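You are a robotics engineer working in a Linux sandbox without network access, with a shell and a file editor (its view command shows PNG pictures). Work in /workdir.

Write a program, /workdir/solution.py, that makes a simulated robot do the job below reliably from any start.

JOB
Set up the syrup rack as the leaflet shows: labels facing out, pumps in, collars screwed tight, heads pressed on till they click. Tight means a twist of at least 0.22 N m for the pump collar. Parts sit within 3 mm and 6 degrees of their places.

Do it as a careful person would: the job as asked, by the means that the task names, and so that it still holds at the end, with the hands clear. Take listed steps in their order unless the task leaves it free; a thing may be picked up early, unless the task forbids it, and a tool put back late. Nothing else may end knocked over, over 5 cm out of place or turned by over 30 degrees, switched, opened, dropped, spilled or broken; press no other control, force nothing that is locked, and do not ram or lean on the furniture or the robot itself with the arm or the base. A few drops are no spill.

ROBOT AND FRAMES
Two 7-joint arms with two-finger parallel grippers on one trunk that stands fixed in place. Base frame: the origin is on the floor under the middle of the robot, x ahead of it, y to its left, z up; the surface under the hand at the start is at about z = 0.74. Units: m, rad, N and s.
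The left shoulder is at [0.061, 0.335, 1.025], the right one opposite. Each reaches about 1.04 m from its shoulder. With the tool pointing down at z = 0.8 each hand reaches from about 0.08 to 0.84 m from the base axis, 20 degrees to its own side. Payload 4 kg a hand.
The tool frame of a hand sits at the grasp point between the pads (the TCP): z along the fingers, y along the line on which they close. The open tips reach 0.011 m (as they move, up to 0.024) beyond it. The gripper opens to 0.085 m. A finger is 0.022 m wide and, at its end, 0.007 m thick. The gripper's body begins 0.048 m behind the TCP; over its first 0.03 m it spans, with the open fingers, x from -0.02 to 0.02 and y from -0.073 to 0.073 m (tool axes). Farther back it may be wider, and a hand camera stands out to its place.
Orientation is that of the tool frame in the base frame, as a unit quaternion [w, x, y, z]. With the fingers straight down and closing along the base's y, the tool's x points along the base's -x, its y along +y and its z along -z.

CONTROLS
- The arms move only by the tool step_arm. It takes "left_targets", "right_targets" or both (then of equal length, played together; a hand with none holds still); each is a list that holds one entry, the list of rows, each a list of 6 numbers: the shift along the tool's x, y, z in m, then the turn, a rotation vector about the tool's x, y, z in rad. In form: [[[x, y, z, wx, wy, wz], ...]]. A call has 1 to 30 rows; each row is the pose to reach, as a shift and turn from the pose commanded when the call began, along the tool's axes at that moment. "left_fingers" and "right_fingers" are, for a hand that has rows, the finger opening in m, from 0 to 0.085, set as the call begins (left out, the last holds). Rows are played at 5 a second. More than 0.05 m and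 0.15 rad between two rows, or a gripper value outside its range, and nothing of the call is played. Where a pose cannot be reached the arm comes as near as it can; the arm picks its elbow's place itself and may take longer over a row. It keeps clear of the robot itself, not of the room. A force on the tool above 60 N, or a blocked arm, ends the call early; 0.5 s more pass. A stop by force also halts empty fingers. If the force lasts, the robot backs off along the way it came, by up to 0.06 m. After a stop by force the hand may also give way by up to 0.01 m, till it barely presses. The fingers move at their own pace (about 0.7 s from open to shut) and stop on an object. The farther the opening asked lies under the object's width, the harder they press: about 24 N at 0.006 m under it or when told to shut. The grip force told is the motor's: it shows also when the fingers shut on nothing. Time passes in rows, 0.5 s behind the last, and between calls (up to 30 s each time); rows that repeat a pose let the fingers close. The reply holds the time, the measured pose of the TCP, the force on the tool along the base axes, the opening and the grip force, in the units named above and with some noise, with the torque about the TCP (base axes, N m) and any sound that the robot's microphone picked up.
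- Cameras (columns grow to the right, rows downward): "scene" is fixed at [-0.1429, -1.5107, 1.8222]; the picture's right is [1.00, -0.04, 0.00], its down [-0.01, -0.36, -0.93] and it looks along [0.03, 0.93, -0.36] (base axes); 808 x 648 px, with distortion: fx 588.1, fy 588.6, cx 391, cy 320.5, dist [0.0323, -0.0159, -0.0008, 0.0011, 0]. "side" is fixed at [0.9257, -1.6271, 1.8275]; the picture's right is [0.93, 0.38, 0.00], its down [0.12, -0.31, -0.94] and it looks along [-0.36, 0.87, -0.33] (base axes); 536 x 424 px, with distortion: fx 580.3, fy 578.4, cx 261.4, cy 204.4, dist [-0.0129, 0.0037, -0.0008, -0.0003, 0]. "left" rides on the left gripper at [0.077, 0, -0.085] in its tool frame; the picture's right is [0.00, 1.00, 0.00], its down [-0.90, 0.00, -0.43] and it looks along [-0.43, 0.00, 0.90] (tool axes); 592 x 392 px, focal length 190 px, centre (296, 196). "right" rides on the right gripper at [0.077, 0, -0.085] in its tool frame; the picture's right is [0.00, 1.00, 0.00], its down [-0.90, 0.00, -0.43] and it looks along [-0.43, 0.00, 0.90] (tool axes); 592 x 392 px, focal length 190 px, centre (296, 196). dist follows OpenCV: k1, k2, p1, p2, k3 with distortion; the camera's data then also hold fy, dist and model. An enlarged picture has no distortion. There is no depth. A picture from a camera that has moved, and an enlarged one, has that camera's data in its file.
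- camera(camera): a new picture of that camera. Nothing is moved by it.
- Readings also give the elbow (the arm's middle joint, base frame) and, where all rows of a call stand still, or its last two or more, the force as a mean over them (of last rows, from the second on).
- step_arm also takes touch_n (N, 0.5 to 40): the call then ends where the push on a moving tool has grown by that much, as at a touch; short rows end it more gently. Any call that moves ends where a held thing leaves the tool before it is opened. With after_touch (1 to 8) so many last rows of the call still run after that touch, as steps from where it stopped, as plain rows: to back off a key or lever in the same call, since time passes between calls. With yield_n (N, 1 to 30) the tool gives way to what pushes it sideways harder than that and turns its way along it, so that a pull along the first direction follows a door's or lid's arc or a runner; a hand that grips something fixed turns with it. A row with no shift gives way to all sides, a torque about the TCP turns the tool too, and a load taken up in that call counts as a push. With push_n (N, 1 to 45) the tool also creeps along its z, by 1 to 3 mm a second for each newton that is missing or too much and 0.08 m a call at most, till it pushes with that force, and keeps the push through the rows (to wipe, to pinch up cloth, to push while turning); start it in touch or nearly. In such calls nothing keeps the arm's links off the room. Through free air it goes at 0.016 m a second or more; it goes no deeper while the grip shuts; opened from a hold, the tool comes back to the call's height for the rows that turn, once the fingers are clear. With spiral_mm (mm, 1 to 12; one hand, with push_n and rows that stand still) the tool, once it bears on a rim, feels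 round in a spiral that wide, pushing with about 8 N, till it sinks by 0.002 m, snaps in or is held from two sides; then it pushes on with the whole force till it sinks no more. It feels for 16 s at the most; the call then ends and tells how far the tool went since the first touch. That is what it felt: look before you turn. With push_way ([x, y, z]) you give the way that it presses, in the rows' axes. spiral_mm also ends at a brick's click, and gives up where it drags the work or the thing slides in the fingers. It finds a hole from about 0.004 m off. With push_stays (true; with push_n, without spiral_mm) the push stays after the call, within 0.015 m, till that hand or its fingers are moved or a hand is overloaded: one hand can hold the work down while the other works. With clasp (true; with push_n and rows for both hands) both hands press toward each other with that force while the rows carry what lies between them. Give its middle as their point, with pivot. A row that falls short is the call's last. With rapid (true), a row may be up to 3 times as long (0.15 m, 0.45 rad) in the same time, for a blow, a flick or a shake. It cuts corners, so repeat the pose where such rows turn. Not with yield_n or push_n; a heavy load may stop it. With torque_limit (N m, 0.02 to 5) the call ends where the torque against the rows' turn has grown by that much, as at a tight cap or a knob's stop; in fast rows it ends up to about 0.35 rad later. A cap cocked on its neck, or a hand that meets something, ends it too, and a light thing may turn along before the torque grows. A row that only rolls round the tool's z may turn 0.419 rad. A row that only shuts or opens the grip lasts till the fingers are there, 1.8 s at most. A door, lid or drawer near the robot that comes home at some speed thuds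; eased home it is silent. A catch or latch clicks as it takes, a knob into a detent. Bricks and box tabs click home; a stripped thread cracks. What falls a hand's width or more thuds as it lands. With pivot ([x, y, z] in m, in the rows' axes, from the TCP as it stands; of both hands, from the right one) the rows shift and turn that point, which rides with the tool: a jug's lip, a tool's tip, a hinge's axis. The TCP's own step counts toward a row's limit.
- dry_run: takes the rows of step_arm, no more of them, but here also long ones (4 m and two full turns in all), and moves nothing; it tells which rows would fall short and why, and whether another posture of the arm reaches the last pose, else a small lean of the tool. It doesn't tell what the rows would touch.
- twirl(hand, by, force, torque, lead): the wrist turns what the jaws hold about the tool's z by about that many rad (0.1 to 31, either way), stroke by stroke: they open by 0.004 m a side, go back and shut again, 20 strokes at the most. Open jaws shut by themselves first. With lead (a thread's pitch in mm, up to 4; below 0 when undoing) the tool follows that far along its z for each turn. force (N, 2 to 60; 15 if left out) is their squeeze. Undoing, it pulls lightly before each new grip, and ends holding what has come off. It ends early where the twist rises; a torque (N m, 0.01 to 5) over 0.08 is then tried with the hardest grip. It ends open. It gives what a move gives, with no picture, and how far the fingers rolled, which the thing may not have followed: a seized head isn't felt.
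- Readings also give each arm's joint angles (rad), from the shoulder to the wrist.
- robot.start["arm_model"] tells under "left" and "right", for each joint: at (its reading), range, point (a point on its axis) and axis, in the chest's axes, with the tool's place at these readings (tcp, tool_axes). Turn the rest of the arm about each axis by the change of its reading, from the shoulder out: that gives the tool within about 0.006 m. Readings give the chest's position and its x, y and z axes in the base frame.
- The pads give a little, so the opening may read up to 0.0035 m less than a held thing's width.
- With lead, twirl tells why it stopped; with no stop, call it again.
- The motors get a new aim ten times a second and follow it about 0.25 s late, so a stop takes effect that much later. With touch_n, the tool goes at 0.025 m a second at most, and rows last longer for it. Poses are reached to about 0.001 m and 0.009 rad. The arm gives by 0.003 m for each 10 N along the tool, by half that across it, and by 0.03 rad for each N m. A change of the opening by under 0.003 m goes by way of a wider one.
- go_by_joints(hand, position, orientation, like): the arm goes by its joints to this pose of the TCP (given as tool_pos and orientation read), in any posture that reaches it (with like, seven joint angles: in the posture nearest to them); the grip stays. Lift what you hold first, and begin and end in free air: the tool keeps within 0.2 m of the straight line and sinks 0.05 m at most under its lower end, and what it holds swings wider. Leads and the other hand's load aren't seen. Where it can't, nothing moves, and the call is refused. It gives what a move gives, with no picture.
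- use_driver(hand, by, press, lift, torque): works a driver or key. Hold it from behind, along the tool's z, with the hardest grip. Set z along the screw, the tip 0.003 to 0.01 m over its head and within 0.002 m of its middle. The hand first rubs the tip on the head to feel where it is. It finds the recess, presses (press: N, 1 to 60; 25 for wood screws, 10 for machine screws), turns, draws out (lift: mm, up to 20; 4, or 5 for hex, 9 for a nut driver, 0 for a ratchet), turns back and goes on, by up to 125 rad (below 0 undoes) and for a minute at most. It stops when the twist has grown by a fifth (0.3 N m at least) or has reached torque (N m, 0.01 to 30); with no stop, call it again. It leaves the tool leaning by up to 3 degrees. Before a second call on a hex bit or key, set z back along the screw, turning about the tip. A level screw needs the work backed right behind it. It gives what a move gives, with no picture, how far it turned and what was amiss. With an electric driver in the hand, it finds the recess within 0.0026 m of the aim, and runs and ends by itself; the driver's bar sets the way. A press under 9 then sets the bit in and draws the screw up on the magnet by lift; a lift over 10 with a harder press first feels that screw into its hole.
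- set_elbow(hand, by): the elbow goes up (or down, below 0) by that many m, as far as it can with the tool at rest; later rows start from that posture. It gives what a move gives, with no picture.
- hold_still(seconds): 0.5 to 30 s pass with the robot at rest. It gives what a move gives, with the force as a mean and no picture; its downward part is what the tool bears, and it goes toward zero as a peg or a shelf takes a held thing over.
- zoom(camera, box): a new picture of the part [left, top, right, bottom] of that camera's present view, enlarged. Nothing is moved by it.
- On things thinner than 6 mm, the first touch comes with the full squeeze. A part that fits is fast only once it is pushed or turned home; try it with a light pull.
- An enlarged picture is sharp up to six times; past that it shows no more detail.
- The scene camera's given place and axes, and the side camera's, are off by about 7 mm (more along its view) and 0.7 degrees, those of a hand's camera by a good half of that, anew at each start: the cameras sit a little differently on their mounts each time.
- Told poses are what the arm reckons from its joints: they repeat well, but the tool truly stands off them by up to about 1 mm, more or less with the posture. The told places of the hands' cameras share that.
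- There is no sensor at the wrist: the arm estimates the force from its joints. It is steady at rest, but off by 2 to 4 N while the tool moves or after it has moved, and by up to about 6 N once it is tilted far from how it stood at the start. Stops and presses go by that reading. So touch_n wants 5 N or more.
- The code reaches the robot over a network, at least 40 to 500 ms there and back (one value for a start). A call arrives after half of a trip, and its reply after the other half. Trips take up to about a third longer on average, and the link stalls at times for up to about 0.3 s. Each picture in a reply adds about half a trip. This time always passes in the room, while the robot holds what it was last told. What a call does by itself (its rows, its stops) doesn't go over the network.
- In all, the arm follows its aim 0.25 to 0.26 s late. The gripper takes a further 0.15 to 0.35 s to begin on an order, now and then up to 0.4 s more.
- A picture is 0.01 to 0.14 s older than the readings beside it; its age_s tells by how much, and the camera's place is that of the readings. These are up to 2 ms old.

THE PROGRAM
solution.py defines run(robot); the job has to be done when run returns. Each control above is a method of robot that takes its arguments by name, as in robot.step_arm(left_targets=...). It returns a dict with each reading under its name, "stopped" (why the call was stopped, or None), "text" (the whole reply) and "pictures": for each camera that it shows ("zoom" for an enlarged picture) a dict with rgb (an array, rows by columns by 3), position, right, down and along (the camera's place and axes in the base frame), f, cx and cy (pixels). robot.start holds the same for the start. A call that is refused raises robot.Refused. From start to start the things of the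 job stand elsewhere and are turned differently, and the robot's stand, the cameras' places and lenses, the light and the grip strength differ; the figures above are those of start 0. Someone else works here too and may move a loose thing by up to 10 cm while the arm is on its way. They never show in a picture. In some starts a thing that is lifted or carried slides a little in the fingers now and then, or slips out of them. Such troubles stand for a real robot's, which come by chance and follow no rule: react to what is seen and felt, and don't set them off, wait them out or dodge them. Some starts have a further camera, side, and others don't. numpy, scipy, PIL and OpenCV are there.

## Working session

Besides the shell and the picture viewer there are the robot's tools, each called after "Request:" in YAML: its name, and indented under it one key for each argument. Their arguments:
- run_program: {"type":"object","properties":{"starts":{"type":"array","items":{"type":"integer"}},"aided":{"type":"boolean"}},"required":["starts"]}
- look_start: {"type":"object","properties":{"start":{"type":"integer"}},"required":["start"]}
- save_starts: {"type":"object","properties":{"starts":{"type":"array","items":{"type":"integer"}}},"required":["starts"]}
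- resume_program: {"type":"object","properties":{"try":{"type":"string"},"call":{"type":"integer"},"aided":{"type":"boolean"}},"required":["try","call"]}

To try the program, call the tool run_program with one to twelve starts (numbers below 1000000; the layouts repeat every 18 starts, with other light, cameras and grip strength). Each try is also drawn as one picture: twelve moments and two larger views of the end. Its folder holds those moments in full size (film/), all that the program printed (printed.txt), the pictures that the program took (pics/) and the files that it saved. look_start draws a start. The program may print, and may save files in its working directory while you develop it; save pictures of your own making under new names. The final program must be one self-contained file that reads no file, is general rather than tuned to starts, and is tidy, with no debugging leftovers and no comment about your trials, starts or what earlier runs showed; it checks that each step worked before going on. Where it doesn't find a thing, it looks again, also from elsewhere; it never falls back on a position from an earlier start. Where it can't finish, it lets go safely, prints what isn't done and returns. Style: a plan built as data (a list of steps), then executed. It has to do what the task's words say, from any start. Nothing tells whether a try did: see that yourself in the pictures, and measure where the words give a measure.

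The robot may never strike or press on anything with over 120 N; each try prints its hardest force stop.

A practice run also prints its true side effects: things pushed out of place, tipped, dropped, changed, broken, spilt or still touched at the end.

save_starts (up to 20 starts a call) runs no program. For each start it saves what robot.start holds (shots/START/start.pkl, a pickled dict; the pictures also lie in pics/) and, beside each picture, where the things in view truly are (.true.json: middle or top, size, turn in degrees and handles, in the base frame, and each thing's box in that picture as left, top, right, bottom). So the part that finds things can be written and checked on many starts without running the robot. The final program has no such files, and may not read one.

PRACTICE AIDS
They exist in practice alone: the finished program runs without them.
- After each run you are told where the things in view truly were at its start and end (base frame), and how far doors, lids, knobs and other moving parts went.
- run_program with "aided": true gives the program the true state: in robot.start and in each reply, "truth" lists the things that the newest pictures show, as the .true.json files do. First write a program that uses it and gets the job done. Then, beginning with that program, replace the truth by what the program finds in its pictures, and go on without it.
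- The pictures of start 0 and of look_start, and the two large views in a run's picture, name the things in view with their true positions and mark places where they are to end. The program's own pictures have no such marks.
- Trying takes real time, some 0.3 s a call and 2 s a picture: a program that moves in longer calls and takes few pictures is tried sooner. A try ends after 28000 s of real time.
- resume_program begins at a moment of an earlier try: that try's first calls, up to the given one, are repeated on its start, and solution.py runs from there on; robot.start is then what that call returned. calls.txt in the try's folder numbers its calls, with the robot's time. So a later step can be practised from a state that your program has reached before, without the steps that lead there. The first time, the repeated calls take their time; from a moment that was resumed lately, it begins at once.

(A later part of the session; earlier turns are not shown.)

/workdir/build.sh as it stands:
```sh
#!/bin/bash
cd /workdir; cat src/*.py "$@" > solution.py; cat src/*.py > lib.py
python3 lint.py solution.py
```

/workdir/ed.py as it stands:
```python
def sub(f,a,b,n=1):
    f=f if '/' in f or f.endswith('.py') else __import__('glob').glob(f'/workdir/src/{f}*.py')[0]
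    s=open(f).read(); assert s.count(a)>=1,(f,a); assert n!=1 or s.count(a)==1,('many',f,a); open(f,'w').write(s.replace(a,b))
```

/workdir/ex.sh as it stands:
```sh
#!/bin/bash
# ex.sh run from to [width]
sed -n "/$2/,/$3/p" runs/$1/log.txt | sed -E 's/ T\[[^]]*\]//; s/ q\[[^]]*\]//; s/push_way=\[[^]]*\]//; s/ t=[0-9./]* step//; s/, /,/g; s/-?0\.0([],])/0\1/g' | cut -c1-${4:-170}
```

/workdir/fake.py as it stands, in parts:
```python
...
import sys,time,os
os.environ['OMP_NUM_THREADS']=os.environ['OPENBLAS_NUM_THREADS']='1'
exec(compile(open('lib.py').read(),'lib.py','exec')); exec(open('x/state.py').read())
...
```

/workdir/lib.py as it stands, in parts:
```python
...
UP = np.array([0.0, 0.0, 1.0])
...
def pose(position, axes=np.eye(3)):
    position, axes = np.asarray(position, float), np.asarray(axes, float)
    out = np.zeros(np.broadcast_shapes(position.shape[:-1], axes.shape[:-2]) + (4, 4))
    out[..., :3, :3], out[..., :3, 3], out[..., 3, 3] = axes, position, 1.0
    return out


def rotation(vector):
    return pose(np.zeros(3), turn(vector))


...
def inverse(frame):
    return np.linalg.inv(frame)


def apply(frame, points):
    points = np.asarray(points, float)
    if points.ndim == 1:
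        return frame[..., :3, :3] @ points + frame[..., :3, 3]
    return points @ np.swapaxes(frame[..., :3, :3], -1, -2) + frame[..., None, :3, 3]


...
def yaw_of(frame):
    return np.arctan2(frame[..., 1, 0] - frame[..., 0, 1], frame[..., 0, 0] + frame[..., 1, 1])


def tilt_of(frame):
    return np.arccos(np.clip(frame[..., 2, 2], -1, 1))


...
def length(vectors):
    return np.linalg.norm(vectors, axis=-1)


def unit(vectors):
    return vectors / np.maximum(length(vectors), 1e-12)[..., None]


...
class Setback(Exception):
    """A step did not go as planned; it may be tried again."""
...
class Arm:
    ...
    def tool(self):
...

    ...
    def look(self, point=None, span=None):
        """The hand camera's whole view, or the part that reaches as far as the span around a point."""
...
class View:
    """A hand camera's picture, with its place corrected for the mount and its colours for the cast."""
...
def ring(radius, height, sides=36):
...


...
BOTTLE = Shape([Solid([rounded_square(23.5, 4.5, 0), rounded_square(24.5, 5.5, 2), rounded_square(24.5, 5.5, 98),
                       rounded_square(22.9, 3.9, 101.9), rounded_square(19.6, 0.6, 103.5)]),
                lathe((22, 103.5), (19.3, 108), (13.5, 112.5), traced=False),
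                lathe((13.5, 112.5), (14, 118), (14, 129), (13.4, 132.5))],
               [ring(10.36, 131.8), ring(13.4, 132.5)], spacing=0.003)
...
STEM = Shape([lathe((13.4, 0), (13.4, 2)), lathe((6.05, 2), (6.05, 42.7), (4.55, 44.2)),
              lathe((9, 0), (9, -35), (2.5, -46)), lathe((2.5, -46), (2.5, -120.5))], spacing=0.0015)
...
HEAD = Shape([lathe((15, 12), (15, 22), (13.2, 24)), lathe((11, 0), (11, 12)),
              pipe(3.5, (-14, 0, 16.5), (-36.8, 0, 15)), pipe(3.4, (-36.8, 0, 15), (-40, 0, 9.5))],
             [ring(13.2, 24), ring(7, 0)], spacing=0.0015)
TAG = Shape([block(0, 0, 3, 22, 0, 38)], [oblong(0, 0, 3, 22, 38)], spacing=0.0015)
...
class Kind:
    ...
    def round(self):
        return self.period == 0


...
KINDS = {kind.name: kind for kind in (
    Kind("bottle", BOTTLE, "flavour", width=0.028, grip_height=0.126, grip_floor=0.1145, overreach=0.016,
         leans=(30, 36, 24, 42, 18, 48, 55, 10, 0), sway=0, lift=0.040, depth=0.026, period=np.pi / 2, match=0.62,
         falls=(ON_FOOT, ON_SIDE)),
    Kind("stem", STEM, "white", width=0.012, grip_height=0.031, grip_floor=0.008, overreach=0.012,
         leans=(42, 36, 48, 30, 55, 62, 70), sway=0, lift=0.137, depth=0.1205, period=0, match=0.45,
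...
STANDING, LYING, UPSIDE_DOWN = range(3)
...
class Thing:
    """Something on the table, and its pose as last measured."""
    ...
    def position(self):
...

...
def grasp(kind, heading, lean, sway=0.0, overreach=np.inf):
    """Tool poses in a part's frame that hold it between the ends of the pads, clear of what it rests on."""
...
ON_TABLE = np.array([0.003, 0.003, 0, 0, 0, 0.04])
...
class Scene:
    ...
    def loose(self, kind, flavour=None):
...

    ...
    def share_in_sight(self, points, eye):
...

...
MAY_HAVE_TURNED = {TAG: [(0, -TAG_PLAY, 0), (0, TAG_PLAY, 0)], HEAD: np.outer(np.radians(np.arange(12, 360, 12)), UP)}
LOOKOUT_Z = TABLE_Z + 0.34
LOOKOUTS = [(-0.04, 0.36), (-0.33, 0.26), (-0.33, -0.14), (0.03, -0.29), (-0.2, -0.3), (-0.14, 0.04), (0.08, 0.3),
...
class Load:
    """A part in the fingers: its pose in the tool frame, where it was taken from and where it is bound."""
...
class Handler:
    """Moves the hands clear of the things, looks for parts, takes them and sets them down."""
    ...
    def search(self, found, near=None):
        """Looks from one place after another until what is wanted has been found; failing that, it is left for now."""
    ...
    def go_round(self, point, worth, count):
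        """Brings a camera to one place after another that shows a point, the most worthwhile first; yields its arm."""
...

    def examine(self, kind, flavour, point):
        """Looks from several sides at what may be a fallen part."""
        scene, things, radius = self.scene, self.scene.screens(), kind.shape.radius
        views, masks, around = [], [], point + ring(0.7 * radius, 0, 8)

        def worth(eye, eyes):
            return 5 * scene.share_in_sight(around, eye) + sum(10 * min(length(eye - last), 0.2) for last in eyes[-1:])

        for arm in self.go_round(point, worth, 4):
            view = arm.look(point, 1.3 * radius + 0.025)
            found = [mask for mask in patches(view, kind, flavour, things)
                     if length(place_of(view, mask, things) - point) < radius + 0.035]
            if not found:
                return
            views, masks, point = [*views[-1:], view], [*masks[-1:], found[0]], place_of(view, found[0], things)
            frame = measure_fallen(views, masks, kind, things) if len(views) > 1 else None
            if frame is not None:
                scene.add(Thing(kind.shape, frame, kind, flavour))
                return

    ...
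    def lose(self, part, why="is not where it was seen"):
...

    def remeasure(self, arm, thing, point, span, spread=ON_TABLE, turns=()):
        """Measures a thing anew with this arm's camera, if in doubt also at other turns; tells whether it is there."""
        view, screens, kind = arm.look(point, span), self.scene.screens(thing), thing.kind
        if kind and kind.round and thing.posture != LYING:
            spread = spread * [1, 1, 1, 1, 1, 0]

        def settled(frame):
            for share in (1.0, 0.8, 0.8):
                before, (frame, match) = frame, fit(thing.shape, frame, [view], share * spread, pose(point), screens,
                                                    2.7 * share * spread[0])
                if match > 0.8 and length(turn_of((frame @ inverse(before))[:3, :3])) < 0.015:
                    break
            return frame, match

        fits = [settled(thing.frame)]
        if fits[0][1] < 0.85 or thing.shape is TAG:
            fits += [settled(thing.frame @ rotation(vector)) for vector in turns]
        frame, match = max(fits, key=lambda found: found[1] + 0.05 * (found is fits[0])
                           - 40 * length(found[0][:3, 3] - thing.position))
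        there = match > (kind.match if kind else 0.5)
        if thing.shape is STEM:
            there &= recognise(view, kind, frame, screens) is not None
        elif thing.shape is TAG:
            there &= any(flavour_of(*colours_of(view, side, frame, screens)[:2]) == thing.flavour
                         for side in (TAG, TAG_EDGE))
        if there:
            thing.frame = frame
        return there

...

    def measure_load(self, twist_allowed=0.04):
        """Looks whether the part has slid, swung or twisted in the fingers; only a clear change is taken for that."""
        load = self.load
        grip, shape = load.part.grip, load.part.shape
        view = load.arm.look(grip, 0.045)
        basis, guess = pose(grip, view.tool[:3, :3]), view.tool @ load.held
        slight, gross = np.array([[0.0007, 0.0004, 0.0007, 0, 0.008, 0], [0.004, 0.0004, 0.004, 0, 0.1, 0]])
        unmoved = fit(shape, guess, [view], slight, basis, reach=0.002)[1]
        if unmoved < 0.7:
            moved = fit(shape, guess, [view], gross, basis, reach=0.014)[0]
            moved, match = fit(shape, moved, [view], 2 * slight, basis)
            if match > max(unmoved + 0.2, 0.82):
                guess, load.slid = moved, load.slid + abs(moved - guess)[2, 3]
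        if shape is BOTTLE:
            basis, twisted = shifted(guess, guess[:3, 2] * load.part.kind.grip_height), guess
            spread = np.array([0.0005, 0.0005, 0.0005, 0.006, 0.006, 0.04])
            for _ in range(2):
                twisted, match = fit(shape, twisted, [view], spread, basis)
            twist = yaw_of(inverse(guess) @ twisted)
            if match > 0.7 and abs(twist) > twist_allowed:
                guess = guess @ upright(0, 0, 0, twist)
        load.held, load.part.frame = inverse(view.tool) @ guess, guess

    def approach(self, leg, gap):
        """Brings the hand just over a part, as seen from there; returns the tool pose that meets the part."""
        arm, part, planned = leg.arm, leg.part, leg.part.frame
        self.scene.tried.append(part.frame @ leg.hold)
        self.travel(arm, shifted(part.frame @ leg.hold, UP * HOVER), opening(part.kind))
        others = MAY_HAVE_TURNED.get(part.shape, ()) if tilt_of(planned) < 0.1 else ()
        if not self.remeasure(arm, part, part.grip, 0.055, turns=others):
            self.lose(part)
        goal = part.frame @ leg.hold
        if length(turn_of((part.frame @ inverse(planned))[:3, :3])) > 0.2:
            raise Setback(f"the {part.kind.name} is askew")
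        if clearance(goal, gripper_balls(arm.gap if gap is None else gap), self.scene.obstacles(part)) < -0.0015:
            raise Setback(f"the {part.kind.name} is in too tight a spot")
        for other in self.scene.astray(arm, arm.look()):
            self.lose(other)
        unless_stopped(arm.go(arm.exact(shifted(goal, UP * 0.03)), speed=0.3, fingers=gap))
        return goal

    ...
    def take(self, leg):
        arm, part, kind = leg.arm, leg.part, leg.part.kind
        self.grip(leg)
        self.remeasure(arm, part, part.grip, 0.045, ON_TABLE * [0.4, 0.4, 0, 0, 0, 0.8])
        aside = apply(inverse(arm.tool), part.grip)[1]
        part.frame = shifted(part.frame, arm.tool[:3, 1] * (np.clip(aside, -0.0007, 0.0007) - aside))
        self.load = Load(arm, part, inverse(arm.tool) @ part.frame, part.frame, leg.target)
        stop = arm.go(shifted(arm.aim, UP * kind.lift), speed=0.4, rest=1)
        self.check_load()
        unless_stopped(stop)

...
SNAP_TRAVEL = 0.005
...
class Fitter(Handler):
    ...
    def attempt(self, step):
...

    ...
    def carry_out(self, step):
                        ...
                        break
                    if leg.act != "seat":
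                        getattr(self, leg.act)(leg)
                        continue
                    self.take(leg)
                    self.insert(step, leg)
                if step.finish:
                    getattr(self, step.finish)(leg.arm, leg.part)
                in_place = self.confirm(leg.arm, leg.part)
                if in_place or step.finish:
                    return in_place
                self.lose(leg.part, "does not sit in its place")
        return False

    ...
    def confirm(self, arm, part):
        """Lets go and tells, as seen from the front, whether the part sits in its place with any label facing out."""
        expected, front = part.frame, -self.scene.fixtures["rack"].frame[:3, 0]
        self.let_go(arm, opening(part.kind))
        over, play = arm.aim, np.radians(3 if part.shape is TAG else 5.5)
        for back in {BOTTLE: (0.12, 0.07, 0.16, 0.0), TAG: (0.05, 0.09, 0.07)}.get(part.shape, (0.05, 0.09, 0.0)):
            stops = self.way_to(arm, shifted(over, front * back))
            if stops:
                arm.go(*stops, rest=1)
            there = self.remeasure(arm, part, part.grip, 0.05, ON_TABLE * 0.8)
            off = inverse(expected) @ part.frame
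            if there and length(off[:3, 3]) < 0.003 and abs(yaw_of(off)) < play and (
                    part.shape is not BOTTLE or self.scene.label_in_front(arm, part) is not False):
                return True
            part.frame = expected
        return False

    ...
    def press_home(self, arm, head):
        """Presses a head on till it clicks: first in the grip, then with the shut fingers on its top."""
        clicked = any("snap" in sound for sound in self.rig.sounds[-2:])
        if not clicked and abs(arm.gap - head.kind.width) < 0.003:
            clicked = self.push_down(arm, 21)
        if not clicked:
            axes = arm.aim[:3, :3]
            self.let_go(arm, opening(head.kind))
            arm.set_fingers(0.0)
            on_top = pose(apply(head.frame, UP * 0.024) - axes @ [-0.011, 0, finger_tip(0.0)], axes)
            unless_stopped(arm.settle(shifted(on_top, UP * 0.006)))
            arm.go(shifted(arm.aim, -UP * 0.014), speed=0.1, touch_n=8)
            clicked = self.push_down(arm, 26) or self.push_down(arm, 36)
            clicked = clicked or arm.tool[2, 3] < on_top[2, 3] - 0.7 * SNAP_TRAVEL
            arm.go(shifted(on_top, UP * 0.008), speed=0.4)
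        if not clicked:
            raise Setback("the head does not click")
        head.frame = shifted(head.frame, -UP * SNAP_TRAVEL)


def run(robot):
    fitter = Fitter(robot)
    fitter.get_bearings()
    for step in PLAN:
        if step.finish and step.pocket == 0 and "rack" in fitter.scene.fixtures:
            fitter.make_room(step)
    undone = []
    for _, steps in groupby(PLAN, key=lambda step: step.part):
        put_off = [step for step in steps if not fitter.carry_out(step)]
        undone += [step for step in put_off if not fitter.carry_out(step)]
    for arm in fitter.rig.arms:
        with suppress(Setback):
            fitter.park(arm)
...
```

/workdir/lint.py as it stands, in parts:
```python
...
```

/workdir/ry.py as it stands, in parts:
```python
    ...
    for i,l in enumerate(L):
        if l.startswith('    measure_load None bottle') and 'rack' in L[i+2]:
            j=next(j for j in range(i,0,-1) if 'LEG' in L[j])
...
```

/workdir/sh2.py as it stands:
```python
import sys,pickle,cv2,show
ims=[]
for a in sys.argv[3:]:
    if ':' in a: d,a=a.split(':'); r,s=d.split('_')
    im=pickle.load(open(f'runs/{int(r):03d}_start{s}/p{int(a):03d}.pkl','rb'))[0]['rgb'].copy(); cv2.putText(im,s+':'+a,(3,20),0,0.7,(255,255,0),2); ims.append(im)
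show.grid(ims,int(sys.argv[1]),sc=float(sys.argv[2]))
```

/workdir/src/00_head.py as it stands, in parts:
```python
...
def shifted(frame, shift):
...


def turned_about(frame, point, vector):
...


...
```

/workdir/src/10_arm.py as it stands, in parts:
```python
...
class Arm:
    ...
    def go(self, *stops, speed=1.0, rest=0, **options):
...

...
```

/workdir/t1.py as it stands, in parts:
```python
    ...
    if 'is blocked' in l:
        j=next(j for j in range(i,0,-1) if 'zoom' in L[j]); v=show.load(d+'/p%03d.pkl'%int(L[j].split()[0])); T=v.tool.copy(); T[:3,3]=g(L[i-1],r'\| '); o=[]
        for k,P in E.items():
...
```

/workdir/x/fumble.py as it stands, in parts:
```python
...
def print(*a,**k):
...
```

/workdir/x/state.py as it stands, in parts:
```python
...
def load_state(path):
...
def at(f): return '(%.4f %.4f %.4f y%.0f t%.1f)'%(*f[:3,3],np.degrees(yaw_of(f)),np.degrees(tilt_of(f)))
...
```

View /workdir/v/a.png

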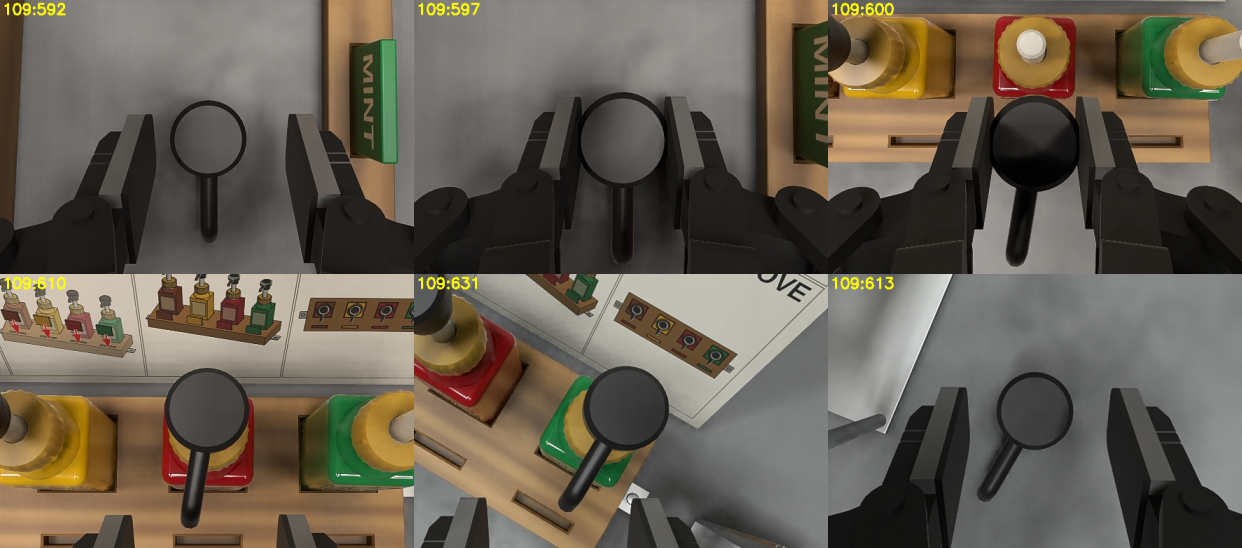

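```bash
cd /workdir && cat > t.py <<'E'
from ed import sub
s=open('src/70_hands.py').read(); i=s.index('    def measure_load'); j=s.index('    def approach')
s=s[:i]+'''    def measure_load(self, twist_allowed=0.03):
        """Looks whether the part has slid, swung or twisted in the fingers; only a clear change is taken for that."""
        load = self.load
        grip, shape = load.part.grip, load.part.shape
        view, twists = load.arm.look(grip, 0.045), TWISTS if shape in (BOTTLE, HEAD) else [np.eye(4)]
        guess, play = view.tool @ load.held, 0.04 * (len(twists) > 1)
        ahead = unit(np.cross(view.tool[:3, 1], guess[:3, 2]))
        basis = pose(grip, np.c_[ahead, np.cross(guess[:3, 2], ahead), guess[:3, 2]])
        slight, gross = np.array([[0.0007, 0.0005, 0.0007, 0.003, 0.008, play], [0.004, 0.0005, 0.004, 0, 0.1, play]])

        def best_fit(spread, reach, finish):
            fits = [fit(shape, guess @ twist, [view], spread, basis, reach=reach) for twist in twists]
            return fit(shape, max(fits, key=lambda found: found[1])[0], [view], finish, basis, reach=min(reach, 0.004))

        unmoved, match = best_fit(slight, 0.002, slight * [0.3, 0.3, 0.3, 1, 1, 1])
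        if match < 0.7:
            moved, better = best_fit(gross, 0.014, 2 * slight)
            if better > max(match + 0.2, 0.82):
                guess, load.slid = moved, load.slid + abs(moved - guess)[2, 3]
        elif abs(twist := yaw_of(inverse(guess) @ unmoved)) > twist_allowed:
            guess = guess @ rotation(UP * twist)
        load.held, load.part.frame = inverse(view.tool) @ guess, guess

'''+s[j:]
open('src/70_hands.py','w').write(s)
sub('70','LOOKOUT_Z = ','TWISTS = rotation(np.outer(np.radians(np.arange(-24, 25, 6)), UP))\nLOOKOUT_Z = ')
E
python3 t.py; ./build.sh; cat > ml.py <<'E'
"""ml.py runs: replays measure_load of seat legs"""
import sys,re,glob,os,pickle
os.environ['OMP_NUM_THREADS']=os.environ['OPENBLAS_NUM_THREADS']='1'
exec(open('lib.py').read())
from types import SimpleNamespace as NS
ms=[]; _fit=fit
def fit(*a,**k): r=_fit(*a,**k); ms.append(r[1]); return r
for d in sorted(glob.glob(sys.argv[1])):
    out={}; leg=None
    for l in open(d+'/log.txt'):
        if m:=re.search(r'LEG (?:\w+\.)?(\w+) . cost \S+ lean (\S+) take \S+ put (\S+) (.?)',l): leg=m if not m[4] else None
        if m:=re.match(r'(\d+) zoom',l): n=int(m[1])
        if 'measure_load' in l and leg:
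            kind=KINDS[leg[1]]; p,mount,gap,_,gains=pickle.load(open(d+'/p%03d.pkl'%n,'rb')); v=View(p,mount,gap,gains)
            held=inverse(grasp(kind,np.radians(round(float(leg[3]),-1)),np.radians(float(leg[2])))); part=Thing(kind.shape,v.tool@held,kind)
            f=NS(load=Load(NS(look=lambda *a:v),part,held,0,0)); del ms[:]; g=part.grip; Handler.measure_load(f,0); D=inverse(held)@f.load.held; sh=part.grip-g
            tw=np.degrees(yaw_of(D)); odd=ms[-1]<.8 or abs(tw)>1.5 or length(sh)>.001
            out.setdefault(leg[1],[]).append((('%.1f'%tw) if kind.shape in(BOTTLE,HEAD) else '.')+('[#%d m%.2f'%(n,ms[-1])+(' d%s t%.0f'%((sh*1e3).round().astype(int),np.degrees(tilt_of(D))) if length(sh)>.001 else '')+']' if odd else '')); leg=None
    print(d[5:].replace('_start',' '),*[k[0]+':'+' '.join(x) for k,x in out.items()],flush=True)
E
python3 ml.py 'runs/021_*' > o1.txt & python3 ml.py 'runs/024_*' > o2.txt; wait; cat o1.txt o2.txt
```

```text
021 60 b:-0.1 0.1 -0.1 0.8 s:. .[#162 m0.87 d[  1   0 -16] t2] . .[#198 m0.90 d[-1 -1  4] t1] c:. . . . h:-0.1 0.5 -1.3 -0.1 t:. . .[#621 m0.79] .
021 61 b:0.3 0.6 -0.8 0.1 s:. .[#179 m0.77] .[#197 m0.75] .[#215 m0.71] c:. . . . h:-0.2 -0.5 0.1 t:. . . .
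021 62 b:-0.1 -1.4 -4.6[#166 m0.94] -0.5 s:. .[#245 m0.73] . . c:. . . . h:-0.3 0.5 0.2 0.2 t:. . . .
021 63 b:-0.1 -4.3[#114 m0.98] 0.3 -0.0 s:.[#173 m0.71] . . . c:. . . .[#740 m0.78] h:-13.5[#807 m0.94] -0.1 0.7 -0.2 t:.[#958 m0.92 d[  4  -1 -18] t0] .[#987 m0.68] . .
021 64 b:0.2 1.1 -1.2 -1.1 s:. . . . c:. . . . h:-0.7 -0.1 0.5 0.0 t:. . . .
021 65 b:0.1 1.0 0.4 -0.1 s:. .[#149 m0.78] . . c:. . . . h:-0.2 0.2 -0.9 -0.5 t:. . . .
021 66 b:-0.5 -0.6 -0.3 -1.3 s:. .[#162 m0.74] .[#182 m0.74] .[#234 m0.76] . c:. . . . h:0.3 -0.6 0.1 0.3 t:. . . .
021 67 b:3.3[#40 m0.99] -1.1 0.1 -0.2 s:. . . . c:. . . . h:0.0 -0.5 0.5 0.2 t:.[#602 m0.80] . . .
021 68 b:-0.1 -0.1 0.0 -0.1 s:. . . . c:. . . . h:0.1 0.5 -0.3 23.4[#521 m0.96] t:.[#540 m0.84 d[  5  -2 -14] t0] .[#574 m0.99 d[ 5  0 -4] t9] .[#604 m0.82 d[  8   3 -30] t3] .
021 69 b:-0.4 -0.1 -1.4 -0.6 s:. .[#145 m0.77] . .[#182 m0.79] c:. . . . h:-0.1 -1.2 -0.4 -0.1 t:. . . .[#1087 m0.98 d[ 5  0 -7] t1]
021 70 b:0.0 0.4 -0.1 -0.3 s:. . . . c:. . . . h:-0.1 0.3 0.2 0.2 t:.[#554 m0.80] .[#574 m1.00 d[ 4  0 -5] t0] . .
021 71 b:-0.6 -0.3 0.0 -0.3 s:. . . . c:. . . . h:-0.4 0.2 -0.1 -0.5 t:. . . .
024 108 b:0.0 -0.3 -0.5 -1.2 s:.[#152 m0.74] . . .[#208 m0.76] c:. . . . h:0.4 0.1 0.0 0.2 t:. . . .
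024 109 b:-3.7[#52 m0.95] 0.5 3.1[#156 m0.96] 0.9 s:. . . . c:. . . . h:0.2 0.3 -9.4[#600 m0.98] -0.3 t:.[#641 m1.00 d[  4   0 -13] t1] . . .[#725 m0.84 d[  6  -2 -15] t1]
024 110 b:0.1 1.4 -2.0[#183 m0.99] -0.1 s:. . .[#257 m0.71] . c:. . . . h:-9.1[#573 m0.98 d[-3  1 -1] t1] -0.1 0.3 0.6 t:.[#659 m0.83 d[  6  -2 -17] t0] .[#689 m1.00 d[ 4  0 -5] t0] .[#714 m0.99 d[ 6  0 -7] t0] .[#750 m0.75] . .[#791 m0.85 d[  6  -2 -16] t2]
024 111 b:-0.1 0.9 1.1 -0.1 s:.[#166 m0.77] . .[#203 m0.79] .[#223 m0.76] c:. . . . h:0.4 -0.1 0.1 0.6 t:. . . .
024 112 b:-0.1 -0.2 4.5[#90 m0.99] 0.4 s:. . . . c:. . . . h:-0.1 -0.6 -0.2 8.7[#579 m0.98] t:.[#599 m0.95 d[  5  -1 -17] t1] . .[#663 m0.80] .
024 113 b:-0.1 1.1 -2.3[#97 m0.86] -4.2[#116 m0.95] s:. . . . c:. . . . h:0.3 -0.1 -1.0 20.9[#578 m0.81] t:. . . .
024 114 b:0.3 1.2 0.2 0.1 s:. . . . c:. . . . h:-0.2 -0.1 21.0[#505 m0.89] 0.0 t:. . . .
024 115 b:0.0 -0.0 2.1[#89 m0.93] -0.2 s:. .[#164 m0.85 d[  1   0 -13] t1] . c:. . . h:22.1[#654 m0.97] -0.0 -0.1 t:.[#714 m0.73] .[#732 m0.97 d[ 4  0 -4] t0] .[#764 m0.96 d[ 5  2 -2] t10] .
024 116 b:0.2 0.2 -1.1 -0.9 s:. . . . c:. . . . h:-0.1 0.0 1.4 -0.5 t:. . . .
024 129 b:-0.7 0.8 -0.2 0.1 s:. .[#181 m0.71] . . c:. . . . h:-0.1 0.9 -0.1 1.0 t:. . . .
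024 135 b:-0.0 -0.8 0.1 1.3 s:. . . . c:. . . . h:-0.5 0.3 0.2 0.7 t:.[#584 m0.84 d[  7  -1 -17] t2] .[#602 m1.00 d[ 5  0 -6] t0] . .
024 153 b:-0.2 0.3 -0.0 0.1 s:. .[#177 m0.71] . . c:. . . . h:-0.2 0.3 -0.1 13.0[#617 m0.95] t:. . . .
```

```bash
cd /workdir && for p in 021_start63:807 021_start68:521 024_start110:573 024_start112:579 024_start113:578 024_start114:505 024_start115:654 024_start153:617; do r=${p%:*}; n=${p#*:}; echo "$p $(./ex.sh $r "^$n " "STEP" | grep -E "measure_load|remeasure (True|False) head|zoom" | sed -E 's/ zoom.*//; s/ +/ /g; s/head //g; s/measure_load None/ML/; s/remeasure//' | tr '\n' ' ' | cut -c1-230)"; done; for p in 021_start63:958 021_start68:540 021_start68:604 021_start69:1087 024_start109:641 024_start109:725 024_start110:659 024_start135:584 024_start135:602 021_start60:162 021_start60:198 024_start115:164; do r=${p%:*}; n=${p#*:}; echo "$p $(./ex.sh $r "^$n " "measure_load" | tail -1)"; done
```

```text
021_start63:807 807  ML 0.94 [-0.3,0.7,-1.1,-0.2,0.4,0] 808 816   True 0.95 [0,0.3,0,0,0,-0.4] 
021_start68:521 521  ML 0.97 [0.1,-0.6,-1.4,0,0,0] 522 530   True 0.97 [-0.2,0,0,0,0,0.4] 
024_start110:573 573  ML 0.73 [-1.2,0.7,-1.2,0,0,0] 574 583   True 0.77 [-0.9,0.3,0,0,0,-3.7] 0.94 [0,0,0,0,0,-4.7] 0.94 [0,0,0,0,0,-0.1] 585   True 0.78 [-0.6,0.4,0,0,0,1.3] 0.78 [0,0,0,0,0,0] 0.79 [0,0,0,0,0,0] 
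024_start112:579 579  ML 0.75 [-0.9,-0.3,-2.8,0,-0.1,0] 580 589   True 0.78 [-1.3,-0.2,0,0,0,-1.7] 0.77 [0,0,0,0,0,-0.1] 0.77 [0,0,0,0,0,0.1] 
024_start113:578 578  ML 0.84 [-0.9,1.1,-1.7,0,-0.1,0] 579 588   True 0.96 [0.3,-0.3,0,0,0,1.1] 0.96 [0,0,0,0,0,0] 
024_start114:505 505  ML 0.91 [-0.6,0.7,-1.7,-0.1,-0.2,0] 506 515   True 0.94 [-1.1,0.5,0,0,0,1.0] 0.94 [0,0,0,0,0,0] 
024_start115:654 654  ML 0.96 [0.7,0.3,-1.2,0.1,0.2,0] 655 664   True 0.94 [-0.8,-0.2,0,0,0,0] 
024_start153:617 617  ML 0.92 [0.2,0.4,-1.5,0.2,0.4,0] 618 625   True 0.95 [-0.4,-0.6,0,0,0,0.3] 
021_start63:958     measure_load None tag 0.95 [1.1,0,-0.2,0,-0.2,0]
021_start68:540     measure_load None tag 0.97 [1.3,-0.1,-0.3,0,-0.6,0]
021_start68:604     measure_load None tag 0.95 [1.4,-0.2,-0.2,0,-0.5,0]
021_start69:1087     measure_load None tag 0.92 [1.9,0,-0.2,0,-0.2,0]
024_start109:641     measure_load None tag 0.91 [1.0,-1.1,-1.4,0,-0.9,0]
024_start109:725     measure_load None tag 0.92 [1.2,-0.2,-0.2,0,-0.6,0]
024_start110:659     measure_load None tag 0.93 [0.8,0.5,-0.4,0,-0.4,0]
024_start135:584     measure_load None tag 0.91 [1.3,0,-0.5,0,-0.5,0]
024_start135:602     measure_load None tag 0.94 [1.5,0.2,-0.6,0,-0.6,0]
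021_start60:162     measure_load None stem 0.97 [-0.3,0.6,0,-0.1,-0.2,0]
021_start60:198     measure_load None stem 0.74 [0.8,-0.6,-0.1,-0.1,-0.1,0]
024_start115:164     measure_load None stem 0.89 [1.4,0.1,0.2,0.3,-0.4,0]
```

```bash
cd /workdir; cat > t.py <<'E'
from ed import sub
sub('80','''                in_place = self.confirm(leg.arm, leg.part)
''','''                in_place = self.confirm(leg.arm, leg.part) or kind.shape is HEAD and self.turn_straight(step, leg)
''')
sub('80','''np.radians(3 if part.shape is TAG else 5.5)''','''np.radians({TAG: 3, HEAD: 4}.get(part.shape, 5.5))
        turns = MAY_HAVE_TURNED[HEAD] if part.shape is HEAD else ()''')
sub('80','part.grip, 0.05, ON_TABLE * 0.8)','part.grip, 0.05, ON_TABLE * 0.8, turns)')
sub('80','''        head.frame = shifted(head.frame, -UP * SNAP_TRAVEL)
''','''        head.frame = shifted(head.frame, -UP * SNAP_TRAVEL)

    def turn_straight(self, step, leg):
        """Grips a head that sits askew on its stem and turns its spout to the front; tells whether that worked."""
        arm, head, wanted = leg.arm, leg.part, leg.part.frame
        for _ in range(3):
            with self.attempt(step):
                self.grip(leg)
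                amiss = yaw_of(inverse(wanted) @ head.frame)
                arm.go(turned_about(arm.aim, head.position, -UP * amiss), speed=0.3, rest=2)
                head.frame = wanted
                if self.confirm(arm, head):
                    return True
        return False
''')
E
python3 t.py; ./build.sh; ./ex.sh 024_start115 "STEP 6 " "STEP 8 " 140 | grep -v "^[0-9]* [LR]=[0-9][0-9]" | head -70
```

```text
    STEP 6 stem of the cherry syrup call 173
    LEG stem r cost 0.7 lean 36 take 20 put 20 
174 R=8 Rfingers=0.023 | [0.7199,-0.2685,0.9666] F[0.1,-0.6,0] g0.0227/0.0
175 zoom right 3.3
    remeasure True stem 0.48 [0.6,-0.3,0,0,0,0] stem 0.48 [0,0,0,0,0,0] stem 0.49 [0,0,0,0,0,0]
176 camera right 1.0
177 R=2 | [0.7215,-0.2673,0.9409] F[0.6,-0.5,1.7] g0.0227/0.0
178 touch_n=12 R=5 | [0.7213,-0.2672,0.9097] F[0.6,-1.1,0.9] g0.0227/0.0
179 R=1 Rfingers=0.0 | [0.7213,-0.2675,0.9097] F[0.5,-1.4,1.3] g0.0119/32.0
180 zoom right 2.8
    remeasure True stem 0.86 [0,0.8,0,0,0,0]
181 R=9 | [0.7214,-0.2672,1.0469] F[-0.2,0.1,0.9] g0.0/25.2 stopped in row 9 (right hand): the held thing left the tool; the commanded pose 
    SETBACK the stem slipped straight down
    LEG stem r cost 0.7 lean 42 take 40 put 40 
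182 R=4 Rfingers=0.023 | [0.7217,-0.2705,0.9653] F[0.5,-0.5,1.1] g0.0227/0.1
183 zoom right 3.3
    remeasure False stem 0.26 [-4.6,-1.9,0,0,0,0] stem 0.37 [1.2,2.7,0,0,0,0] stem 0.44 [3.7,0.7,0,0,0,0]
    SETBACK the stem is not where it was seen
184 R=6 Rfingers=0.085 | [0.6385,-0.2643,1.0797] F[0.1,-0.9,1.7] g0.0851/0.2
185 camera right 1.0
    EXAMINE stem None [ 0.364 -0.316  0.755]
186 R=8 Rfingers=0.085 | [0.3793,-0.1722,0.959] F[0.4,-0.8,2.1] g0.0851/0.1
187 zoom right 2.4
    EXAMINE stem None [ 0.983 -0.179  0.755]
189 zoom right 2.3
190 R=3 Rfingers=0.085 | [0.8647,-0.3317,0.941] F[-0.5,-1.3,2.5] g0.0851/0.0
191 zoom right 2.3
192 R=3 Rfingers=0.085 | [0.7732,-0.3331,0.9407] F[0.1,-0.6,1.3] g0.0851/0.0
193 zoom right 2.3
194 R=5 Rfingers=0.085 | [0.9277,-0.28,0.9359] F[-0.1,-1.2,1.8] g0.0851/0.1
195 zoom right 2.5
    EXAMINE stem None [ 0.734 -0.197  0.755]
196 R=9 Rfingers=0.085 | [0.6455,-0.1138,0.9413] F[1.2,-1.2,1.0] g0.0851/0.1
197 zoom right 2.3
198 R=7 Rfingers=0.085 | [0.4275,-0.1405,1.0797] F[-0.8,-0.4,0.9] g0.0851/0.1
199 camera right 1.0
    EXAMINE stem None [ 0.907 -0.315  0.755]
200 R=8 Rfingers=0.085 | [0.6595,-0.252,0.9405] F[1.0,-0.5,0.4] g0.0851/0.1
201 zoom right 2.3
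202 R=6 Rfingers=0.085 | [0.7866,-0.2895,1.0798] F[-0.9,-1.0,1.8] g0.0851/0.1
203 camera right 1.0
    EXAMINE stem None [ 0.512 -0.33   0.755]
204 R=7 Rfingers=0.085 | [0.5626,-0.3298,0.959] F[-0.7,0.2,0.7] g0.0851/0.1
205 zoom right 2.5
    EXAMINE stem None [ 0.993 -0.168  0.755]
206 R=8 Rfingers=0.085 | [0.8444,-0.3731,0.9408] F[-0.4,-0.5,1.0] g0.0851/0.0
207 zoom right 2.3
208 R=4 Rfingers=0.085 | [0.9134,-0.3139,0.936] F[0.1,0.3,1.3] g0.0851/0.1
209 zoom right 2.4
210 R=3 Rfingers=0.085 | [0.8227,-0.3148,0.9353] F[0.1,-1.8,0.8] g0.0851/0.1
211 zoom right 2.6
212 R=5 Rfingers=0.085 | [0.9381,-0.2689,0.9357] F[-0.4,-1.4,1.8] g0.0851/0.0
213 zoom right 2.4
    EXAMINE stem None [ 0.739 -0.197  0.755]
214 R=9 Rfingers=0.085 | [0.6507,-0.1127,0.9407] F[-0.8,-1.0,1.1] g0.0851/0.0
215 zoom right 2.3
216 R=7 Rfingers=0.085 | [0.5576,-0.3002,1.08] F[0.7,-2.2,1.3] g0.0851/0.0
217 camera right 1.0
218 R=9 | [0.3597,-0.57,1.1008] F[0.1,-0.1,0.8] g0.0851/0.1
220 camera left 1.0
221 L=9 Lfingers=0.085 | [0.8374,0.2999,1.0798] F[-0.9,-2.2,0.3] g0.0851/0.1
222 camera left 1.0
    EXAMINE stem None [0.977 0.225 0.755]
223 L=5 Lfingers=0.085 | [0.8968,0.3712,0.9353] F[0.8,-2.0,0.2] g0.0851/0.1
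224 zoom left 2.5
225 L=3 Lfingers=0.085 | [0.8667,0.4227,0.9359] F[-0.1,-3.3,0.3] g0.0851/0.0
226 zoom left 2.6
227 L=3 Lfingers=0.085 | [0.8059,0.3713,0.9363] F[0.5,-2.1,0.3] g0.0851/0.1
228 zoom left 2.7
229 L=4 Lfingers=0.085 | [0.8901,0.3019,0.9353] F[-0.3,-2.9,0] g0.0851/0.1
```

```bash
cd /workdir && python3 sh2.py 3 0.75 24_115:175 24_115:183 24_115:185 24_115:199 24_115:217 24_115:203; sed -n 1,49p src/45_fallen.py; sed -n 64,100p src/45_fallen.py
```

```text
# ---------------------------------------------------------------------------- finding what has fallen

WOODEN, WOOD_HUE, NEAREST = (RACK, HOLDER), (31.5, 5), 0.25
LETTERING = np.stack(np.meshgrid([0.0], np.linspace(-0.016, 0.016, 50), np.linspace(0.025, 0.032, 8)), -1)[:, 0]


def open_ground(view, things):
    """The pixels that show the table or the wood on it, but for what has fallen there."""
    hidden = hand_silhouette(view) | silhouette(view, [thing for thing in things if thing.shape not in WOODEN], 0.003)
    return ~hidden & (length(view.ground - view.eye) < 0.7) & (view.ground[..., 0] > NEAREST)


def patches(view, kind, flavour, things):
    """Masks of the patches of a part's colour that the known things do not explain, the largest first."""
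    (hue, saturation, brightness), free, scale = tone(view.rgb), open_ground(view, things), view.scale
    if kind.colour in ("black", "white"):
        grey = view.rgb.mean(-1)
        around, weight = (cv2.blur(np.float32(layer), (int(0.13 * scale),) * 2) for layer in (grey * free, free))
        mask = grey * weight < 0.7 * around if kind.colour == "black" else grey * weight > 1.2 * around
        mask &= (saturation < 0.27) & free
    else:
        wanted = hue_of(kind, flavour)
        alike = [thing for thing in things if thing.kind and hue_of(thing.kind, thing.flavour) == wanted]
        wood = has_hue(hue, WOOD_HUE) & silhouette(view, [thing for thing in things if thing.shape in WOODEN], 0.003)
        mask = has_hue(hue, wanted) & (saturation > np.where(free, 0.2, 0.5)) & (brightness > 35)
        mask &= ~(wood | hand_silhouette(view) | silhouette(view, alike, 0.003))
    mask = cv2.morphologyEx(np.uint8(mask), cv2.MORPH_OPEN, np.ones((int(0.002 * scale) + 2,) * 2)) > 0
    count, labels = cv2.connectedComponents(cv2.dilate(np.uint8(mask), None, iterations=int(0.003 * scale)))
    areas = np.bincount(labels[mask & free], minlength=count) / (kind.shape.radius * scale) ** 2
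    masks = [(labels == label) & mask for label in np.argsort(-areas) if areas[label] > 0.05]
    return [mask for mask in masks if length(np.ptp(view.ground[mask], axis=0)) < 4.5 * kind.shape.radius]


def hue_of(kind, flavour):
    return HUES.get("banana" if kind.colour == "brass" else flavour)


def centre_of(mask):
    return np.argwhere(mask).mean(0)[::-1]


def place_of(view, mask, things):
    """Roughly where a patch lies: just over what its ray meets first."""
    points = view.hit(centre_of(mask), TABLE_Z + np.arange(0.06, 0.01, -0.005)[:, None])
    return points[max(np.cumprod(clearance(pose(points), np.array([[0, 0, 0, 0.007]]), things) > 0).sum() - 1, 0)]


                               (np.take_along_axis(placed, nearness.argmax(1)[..., None], 1), ray)):
                points.append(point)
                pulls.append(1.8 * np.cross(way, np.cross(way, point - view.eye)))
        points, pulls = np.concatenate(points, 1), np.concatenate(pulls, 1)
        middles = points.mean(1)
        levers = points - middles[:, None]
        spin = np.cross(levers, pulls).sum(1) / np.square(levers).sum((1, 2))[:, None]
        frames = pose(middles + pulls.mean(1) * free[:3], turn(spin * free[3:])) @ pose(-middles) @ frames
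    return frames


def lettering_up(view, frame):
    """A tag's pose, turned over if its lettering shows at the other end."""
    face = LETTERING + [0.003 * np.sign(apply(inverse(frame), view.eye)[0]), 0, 0]
    return max(frame, turned_about(frame, apply(frame, TAG.middle), np.pi * frame[:3, 0]),
               key=lambda option: abs(np.diff(sample(view.rgb, view.project(apply(option, face))), axis=0)).sum())


def neck_up(views, frame, things):
    """A bottle's pose, turned end for end if its neck shows at the other end."""
    def shown(option):
        screens = [*things, Thing(Shape(BOTTLE.solids[:1]), option)]
        return sum((fit(NECK, option, [view], np.repeat([0.001, 0], 3), screens=screens)[1] - 0.35)
                   * len(outline(NECK, option, view, screens)[0]) for view in views)

    return max(frame, turned_about(frame, apply(frame, BOTTLE.solids[0].middle), np.pi * frame[:3, 0]), key=shown)


def measure_fallen(views, masks, kind, things):
    """The pose of a part that may lie any way, flat on the table unless it fits far better otherwise; or None."""
    shape, best, record = kind.shape, None, kind.match + 0.55
    middle = meeting_point(views, map(centre_of, masks))
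    turns = pose(UP * TABLE_Z, turn(np.radians(np.arange(0, 360, 20))[:, None] * UP))
    rests = np.concatenate([turns @ resting(shape, down) for down in kind.falls])
    grounds = [open_ground(view, things) | mask for view, mask in zip(views, masks)]

    def sunk(frame):
```

View /workdir/v/a.png

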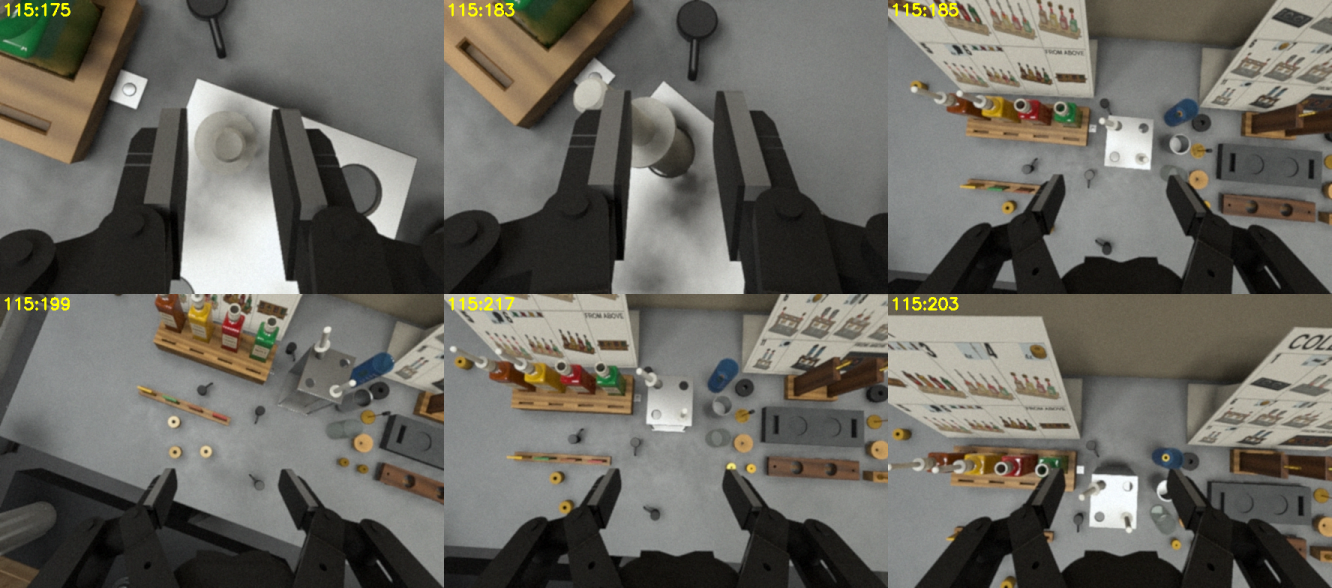

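```bash
cd /workdir && cat > t.py <<'E'
from ed import sub
sub('70','''    def examine(self, kind, flavour, point):
        """Looks from several sides at what may be a fallen part."""
        scene, things, radius = self.scene, self.scene.screens(), kind.shape.radius
        views, masks, around = [], [], point + ring(0.7 * radius, 0, 8)

        def worth(eye, eyes):
            return 5 * scene.share_in_sight(around, eye) + sum(10 * min(length(eye - last), 0.2) for last in eyes[-1:])

        for arm in self.go_round(point, worth, 4):
''','''    def side_after_side(self, point, radius, count):
        """Goes round a point by places that lie well apart and leave what is around it in plain sight."""
        def worth(eye, eyes):
            apart = sum(min(length(eye - last), 0.2) for last in eyes[-1:])
            return 5 * self.scene.share_in_sight(point + ring(radius, 0, 8), eye) + 10 * apart

        return self.go_round(point, worth, count)

    def find_caught(self, stem):
        """Looks for a stem that has dropped back into its hole and caught half way; tells whether it has."""
        hole, screens = stem.frame, self.scene.screens(stem)
        stem.frame, spread = shifted(hole, UP * 0.03), np.array([0.001, 0.001, 0.005, 0.05, 0.05, 0])
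        views = [arm.look(stem.position, 0.075) for arm in self.side_after_side(stem.grip, 0.03, 3)]
        frame, _ = max((fit(STEM, guess, views, spread, hole, screens, 0.012) for guess in hole @ CAUGHT),
                       key=lambda found: found[1])
        stem.frame, match = fit(STEM, frame, views, spread * 0.4, hole, screens)
        return match > 0.55

    def examine(self, kind, flavour, point):
        """Looks from several sides at what may be a fallen part."""
        scene, things, radius = self.scene, self.scene.screens(), kind.shape.radius
        views, masks = [], []
        for arm in self.side_after_side(point, 0.7 * radius, 4):
''')
sub('70','''turns=others):
            self.lose(part)
''','''turns=others):
            if part.shape is STEM and tilt_of(planned) < 0.01 and self.find_caught(part):
                raise Setback("the stem has caught in its hole")
            self.lose(part)
''')
sub('70','LOOKOUT_Z = ','''CAUGHT = np.array([rotation(tilt) @ pose(UP * rise) for tilt in [np.zeros(3), *ring(0.16, 0, 8)]
                   for rise in (0.0, 0.015, 0.03, 0.045)])
LOOKOUT_Z = ''')
sub('70','''        stop = arm.go(shifted(arm.aim, UP * kind.lift), speed=0.4, rest=1)
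''','''        out = part.frame[:3, 2] if part.shape is STEM and part.posture == STANDING else UP
        stop = arm.go(shifted(arm.aim, out * kind.lift), speed=0.4, rest=1)
''')
E
python3 t.py; ./build.sh; cat > t.py <<'E'
import pickle,time
exec(open('lib.py').read()); exec(open('x/state.py').read())
sc=load_state('runs/024_start115/s06.pkl')['scene']; stem=min(sc.loose(KINDS['stem']),key=lambda p:length(p.position[:2]-[.73,-.265]))
def V(n):
    p,mount,gap,_,gains=pickle.load(open('runs/024_start115/p%03d.pkl'%n,'rb')); return View(p,mount,gap,gains)
hole,screens,spread=stem.frame,sc.screens(stem),np.array([0.001, 0.001, 0.005, 0.05, 0.05, 0])
for ns in ((183,199),(183,203,199),(183,),(175,)):
    views=list(map(V,ns)); t=time.time()
    frame, _ = max((fit(STEM, guess, views, spread, hole, screens, 0.012) for guess in hole @ CAUGHT),key=lambda found: found[1])
    frame,m=fit(STEM, frame, views, spread * 0.4, hole, screens); print(ns,at(frame),m,apply(frame,STEM.middle),time.time()-t)
E
python3 t.py; grep -h "remeasure .* stem" runs/02[14]_*/log.txt | awk '{for(i=NF;i>0;i--) if($i=="stem"){print $(i+1);break}}' | sort -n | head -30 | tr '\n' ' '; cat x/fumble.py
```

```text
(183, 199) (0.7261 -0.2592 0.9212 y-0 t3.1) 0.328139731961677 [ 0.72813421 -0.25943678  0.88312276] 1.0267300605773926
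(183, 203, 199) (0.7263 -0.2596 0.8961 y-0 t7.0) 0.3423665321342908 [ 0.73073129 -0.2609218   0.85826755] 1.458878517150879
(183,) (0.7258 -0.2603 0.9193 y-0 t5.7) 0.6533733524638753 [ 0.72912385 -0.26201873  0.88137129] 0.6771385669708252
(175,) (0.7288 -0.2659 0.8856 y-0 t4.0) 0.6945510304143219 [ 0.72931941 -0.26853842  0.84758462] 0.6492457389831543
0.37 0.40 0.44 0.46 0.46 0.49 0.49 0.49 0.49 0.51 0.54 0.55 0.55 0.56 0.57 0.57 0.58 0.58 0.59 0.59 0.60 0.60 0.60 0.60 0.61 0.61 0.61 0.61 0.62 0.62 P_DROP={'bottle':.5,'stem':.4,'collar':.4,'head':.5,'tag':.5}
_move=Handler.move; _carry0=Fitter.carry_out
def carry_f(f,step):
    f.rng=np.random.default_rng(int(abs(f.rig.arms[0].mount[0])*1e8)+PLAN.index(step)); f.fumble=f.rng.uniform()<P_DROP[step.part]
    return _carry0(f,step)
def move_f(f,arm,goal,gap=None):
    if f.load and f.load.arm is arm and getattr(f,'fumble',0):
        stops=f.way_to(arm,goal,gap)
        if stops:
            f.fumble=False; kind=f.load.part.kind
            rows=arm.path([arm.aim,*stops],.8); k=int(f.rng.uniform(0,1)*max(len(rows)-1,1))
            if k: arm.play(rows[:k])
            if kind.shape in(BOTTLE,COLLAR,HEAD) and f.rng.uniform()<.3:
                arm.go(within_reach(arm,turned_about(shifted(arm.aim,UP*.02),arm.aim[:3,3],arm.aim[:3,1]*.55))); arm.set_fingers(kind.width+.012)
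            else: arm.play(rows[k:k+3],kind.width+.012)
            f.rig.robot.note('DROP',nm(f.load.part),at(arm.tool)); arm.set_fingers(0.); f.check_load()
    return _move(f,arm,goal,gap)
Fitter.carry_out=carry_f; Handler.move=move_f
_p=print
def print(*a,**k):
    if k or 'ot done' in str(a): _p(*a,**k)
```

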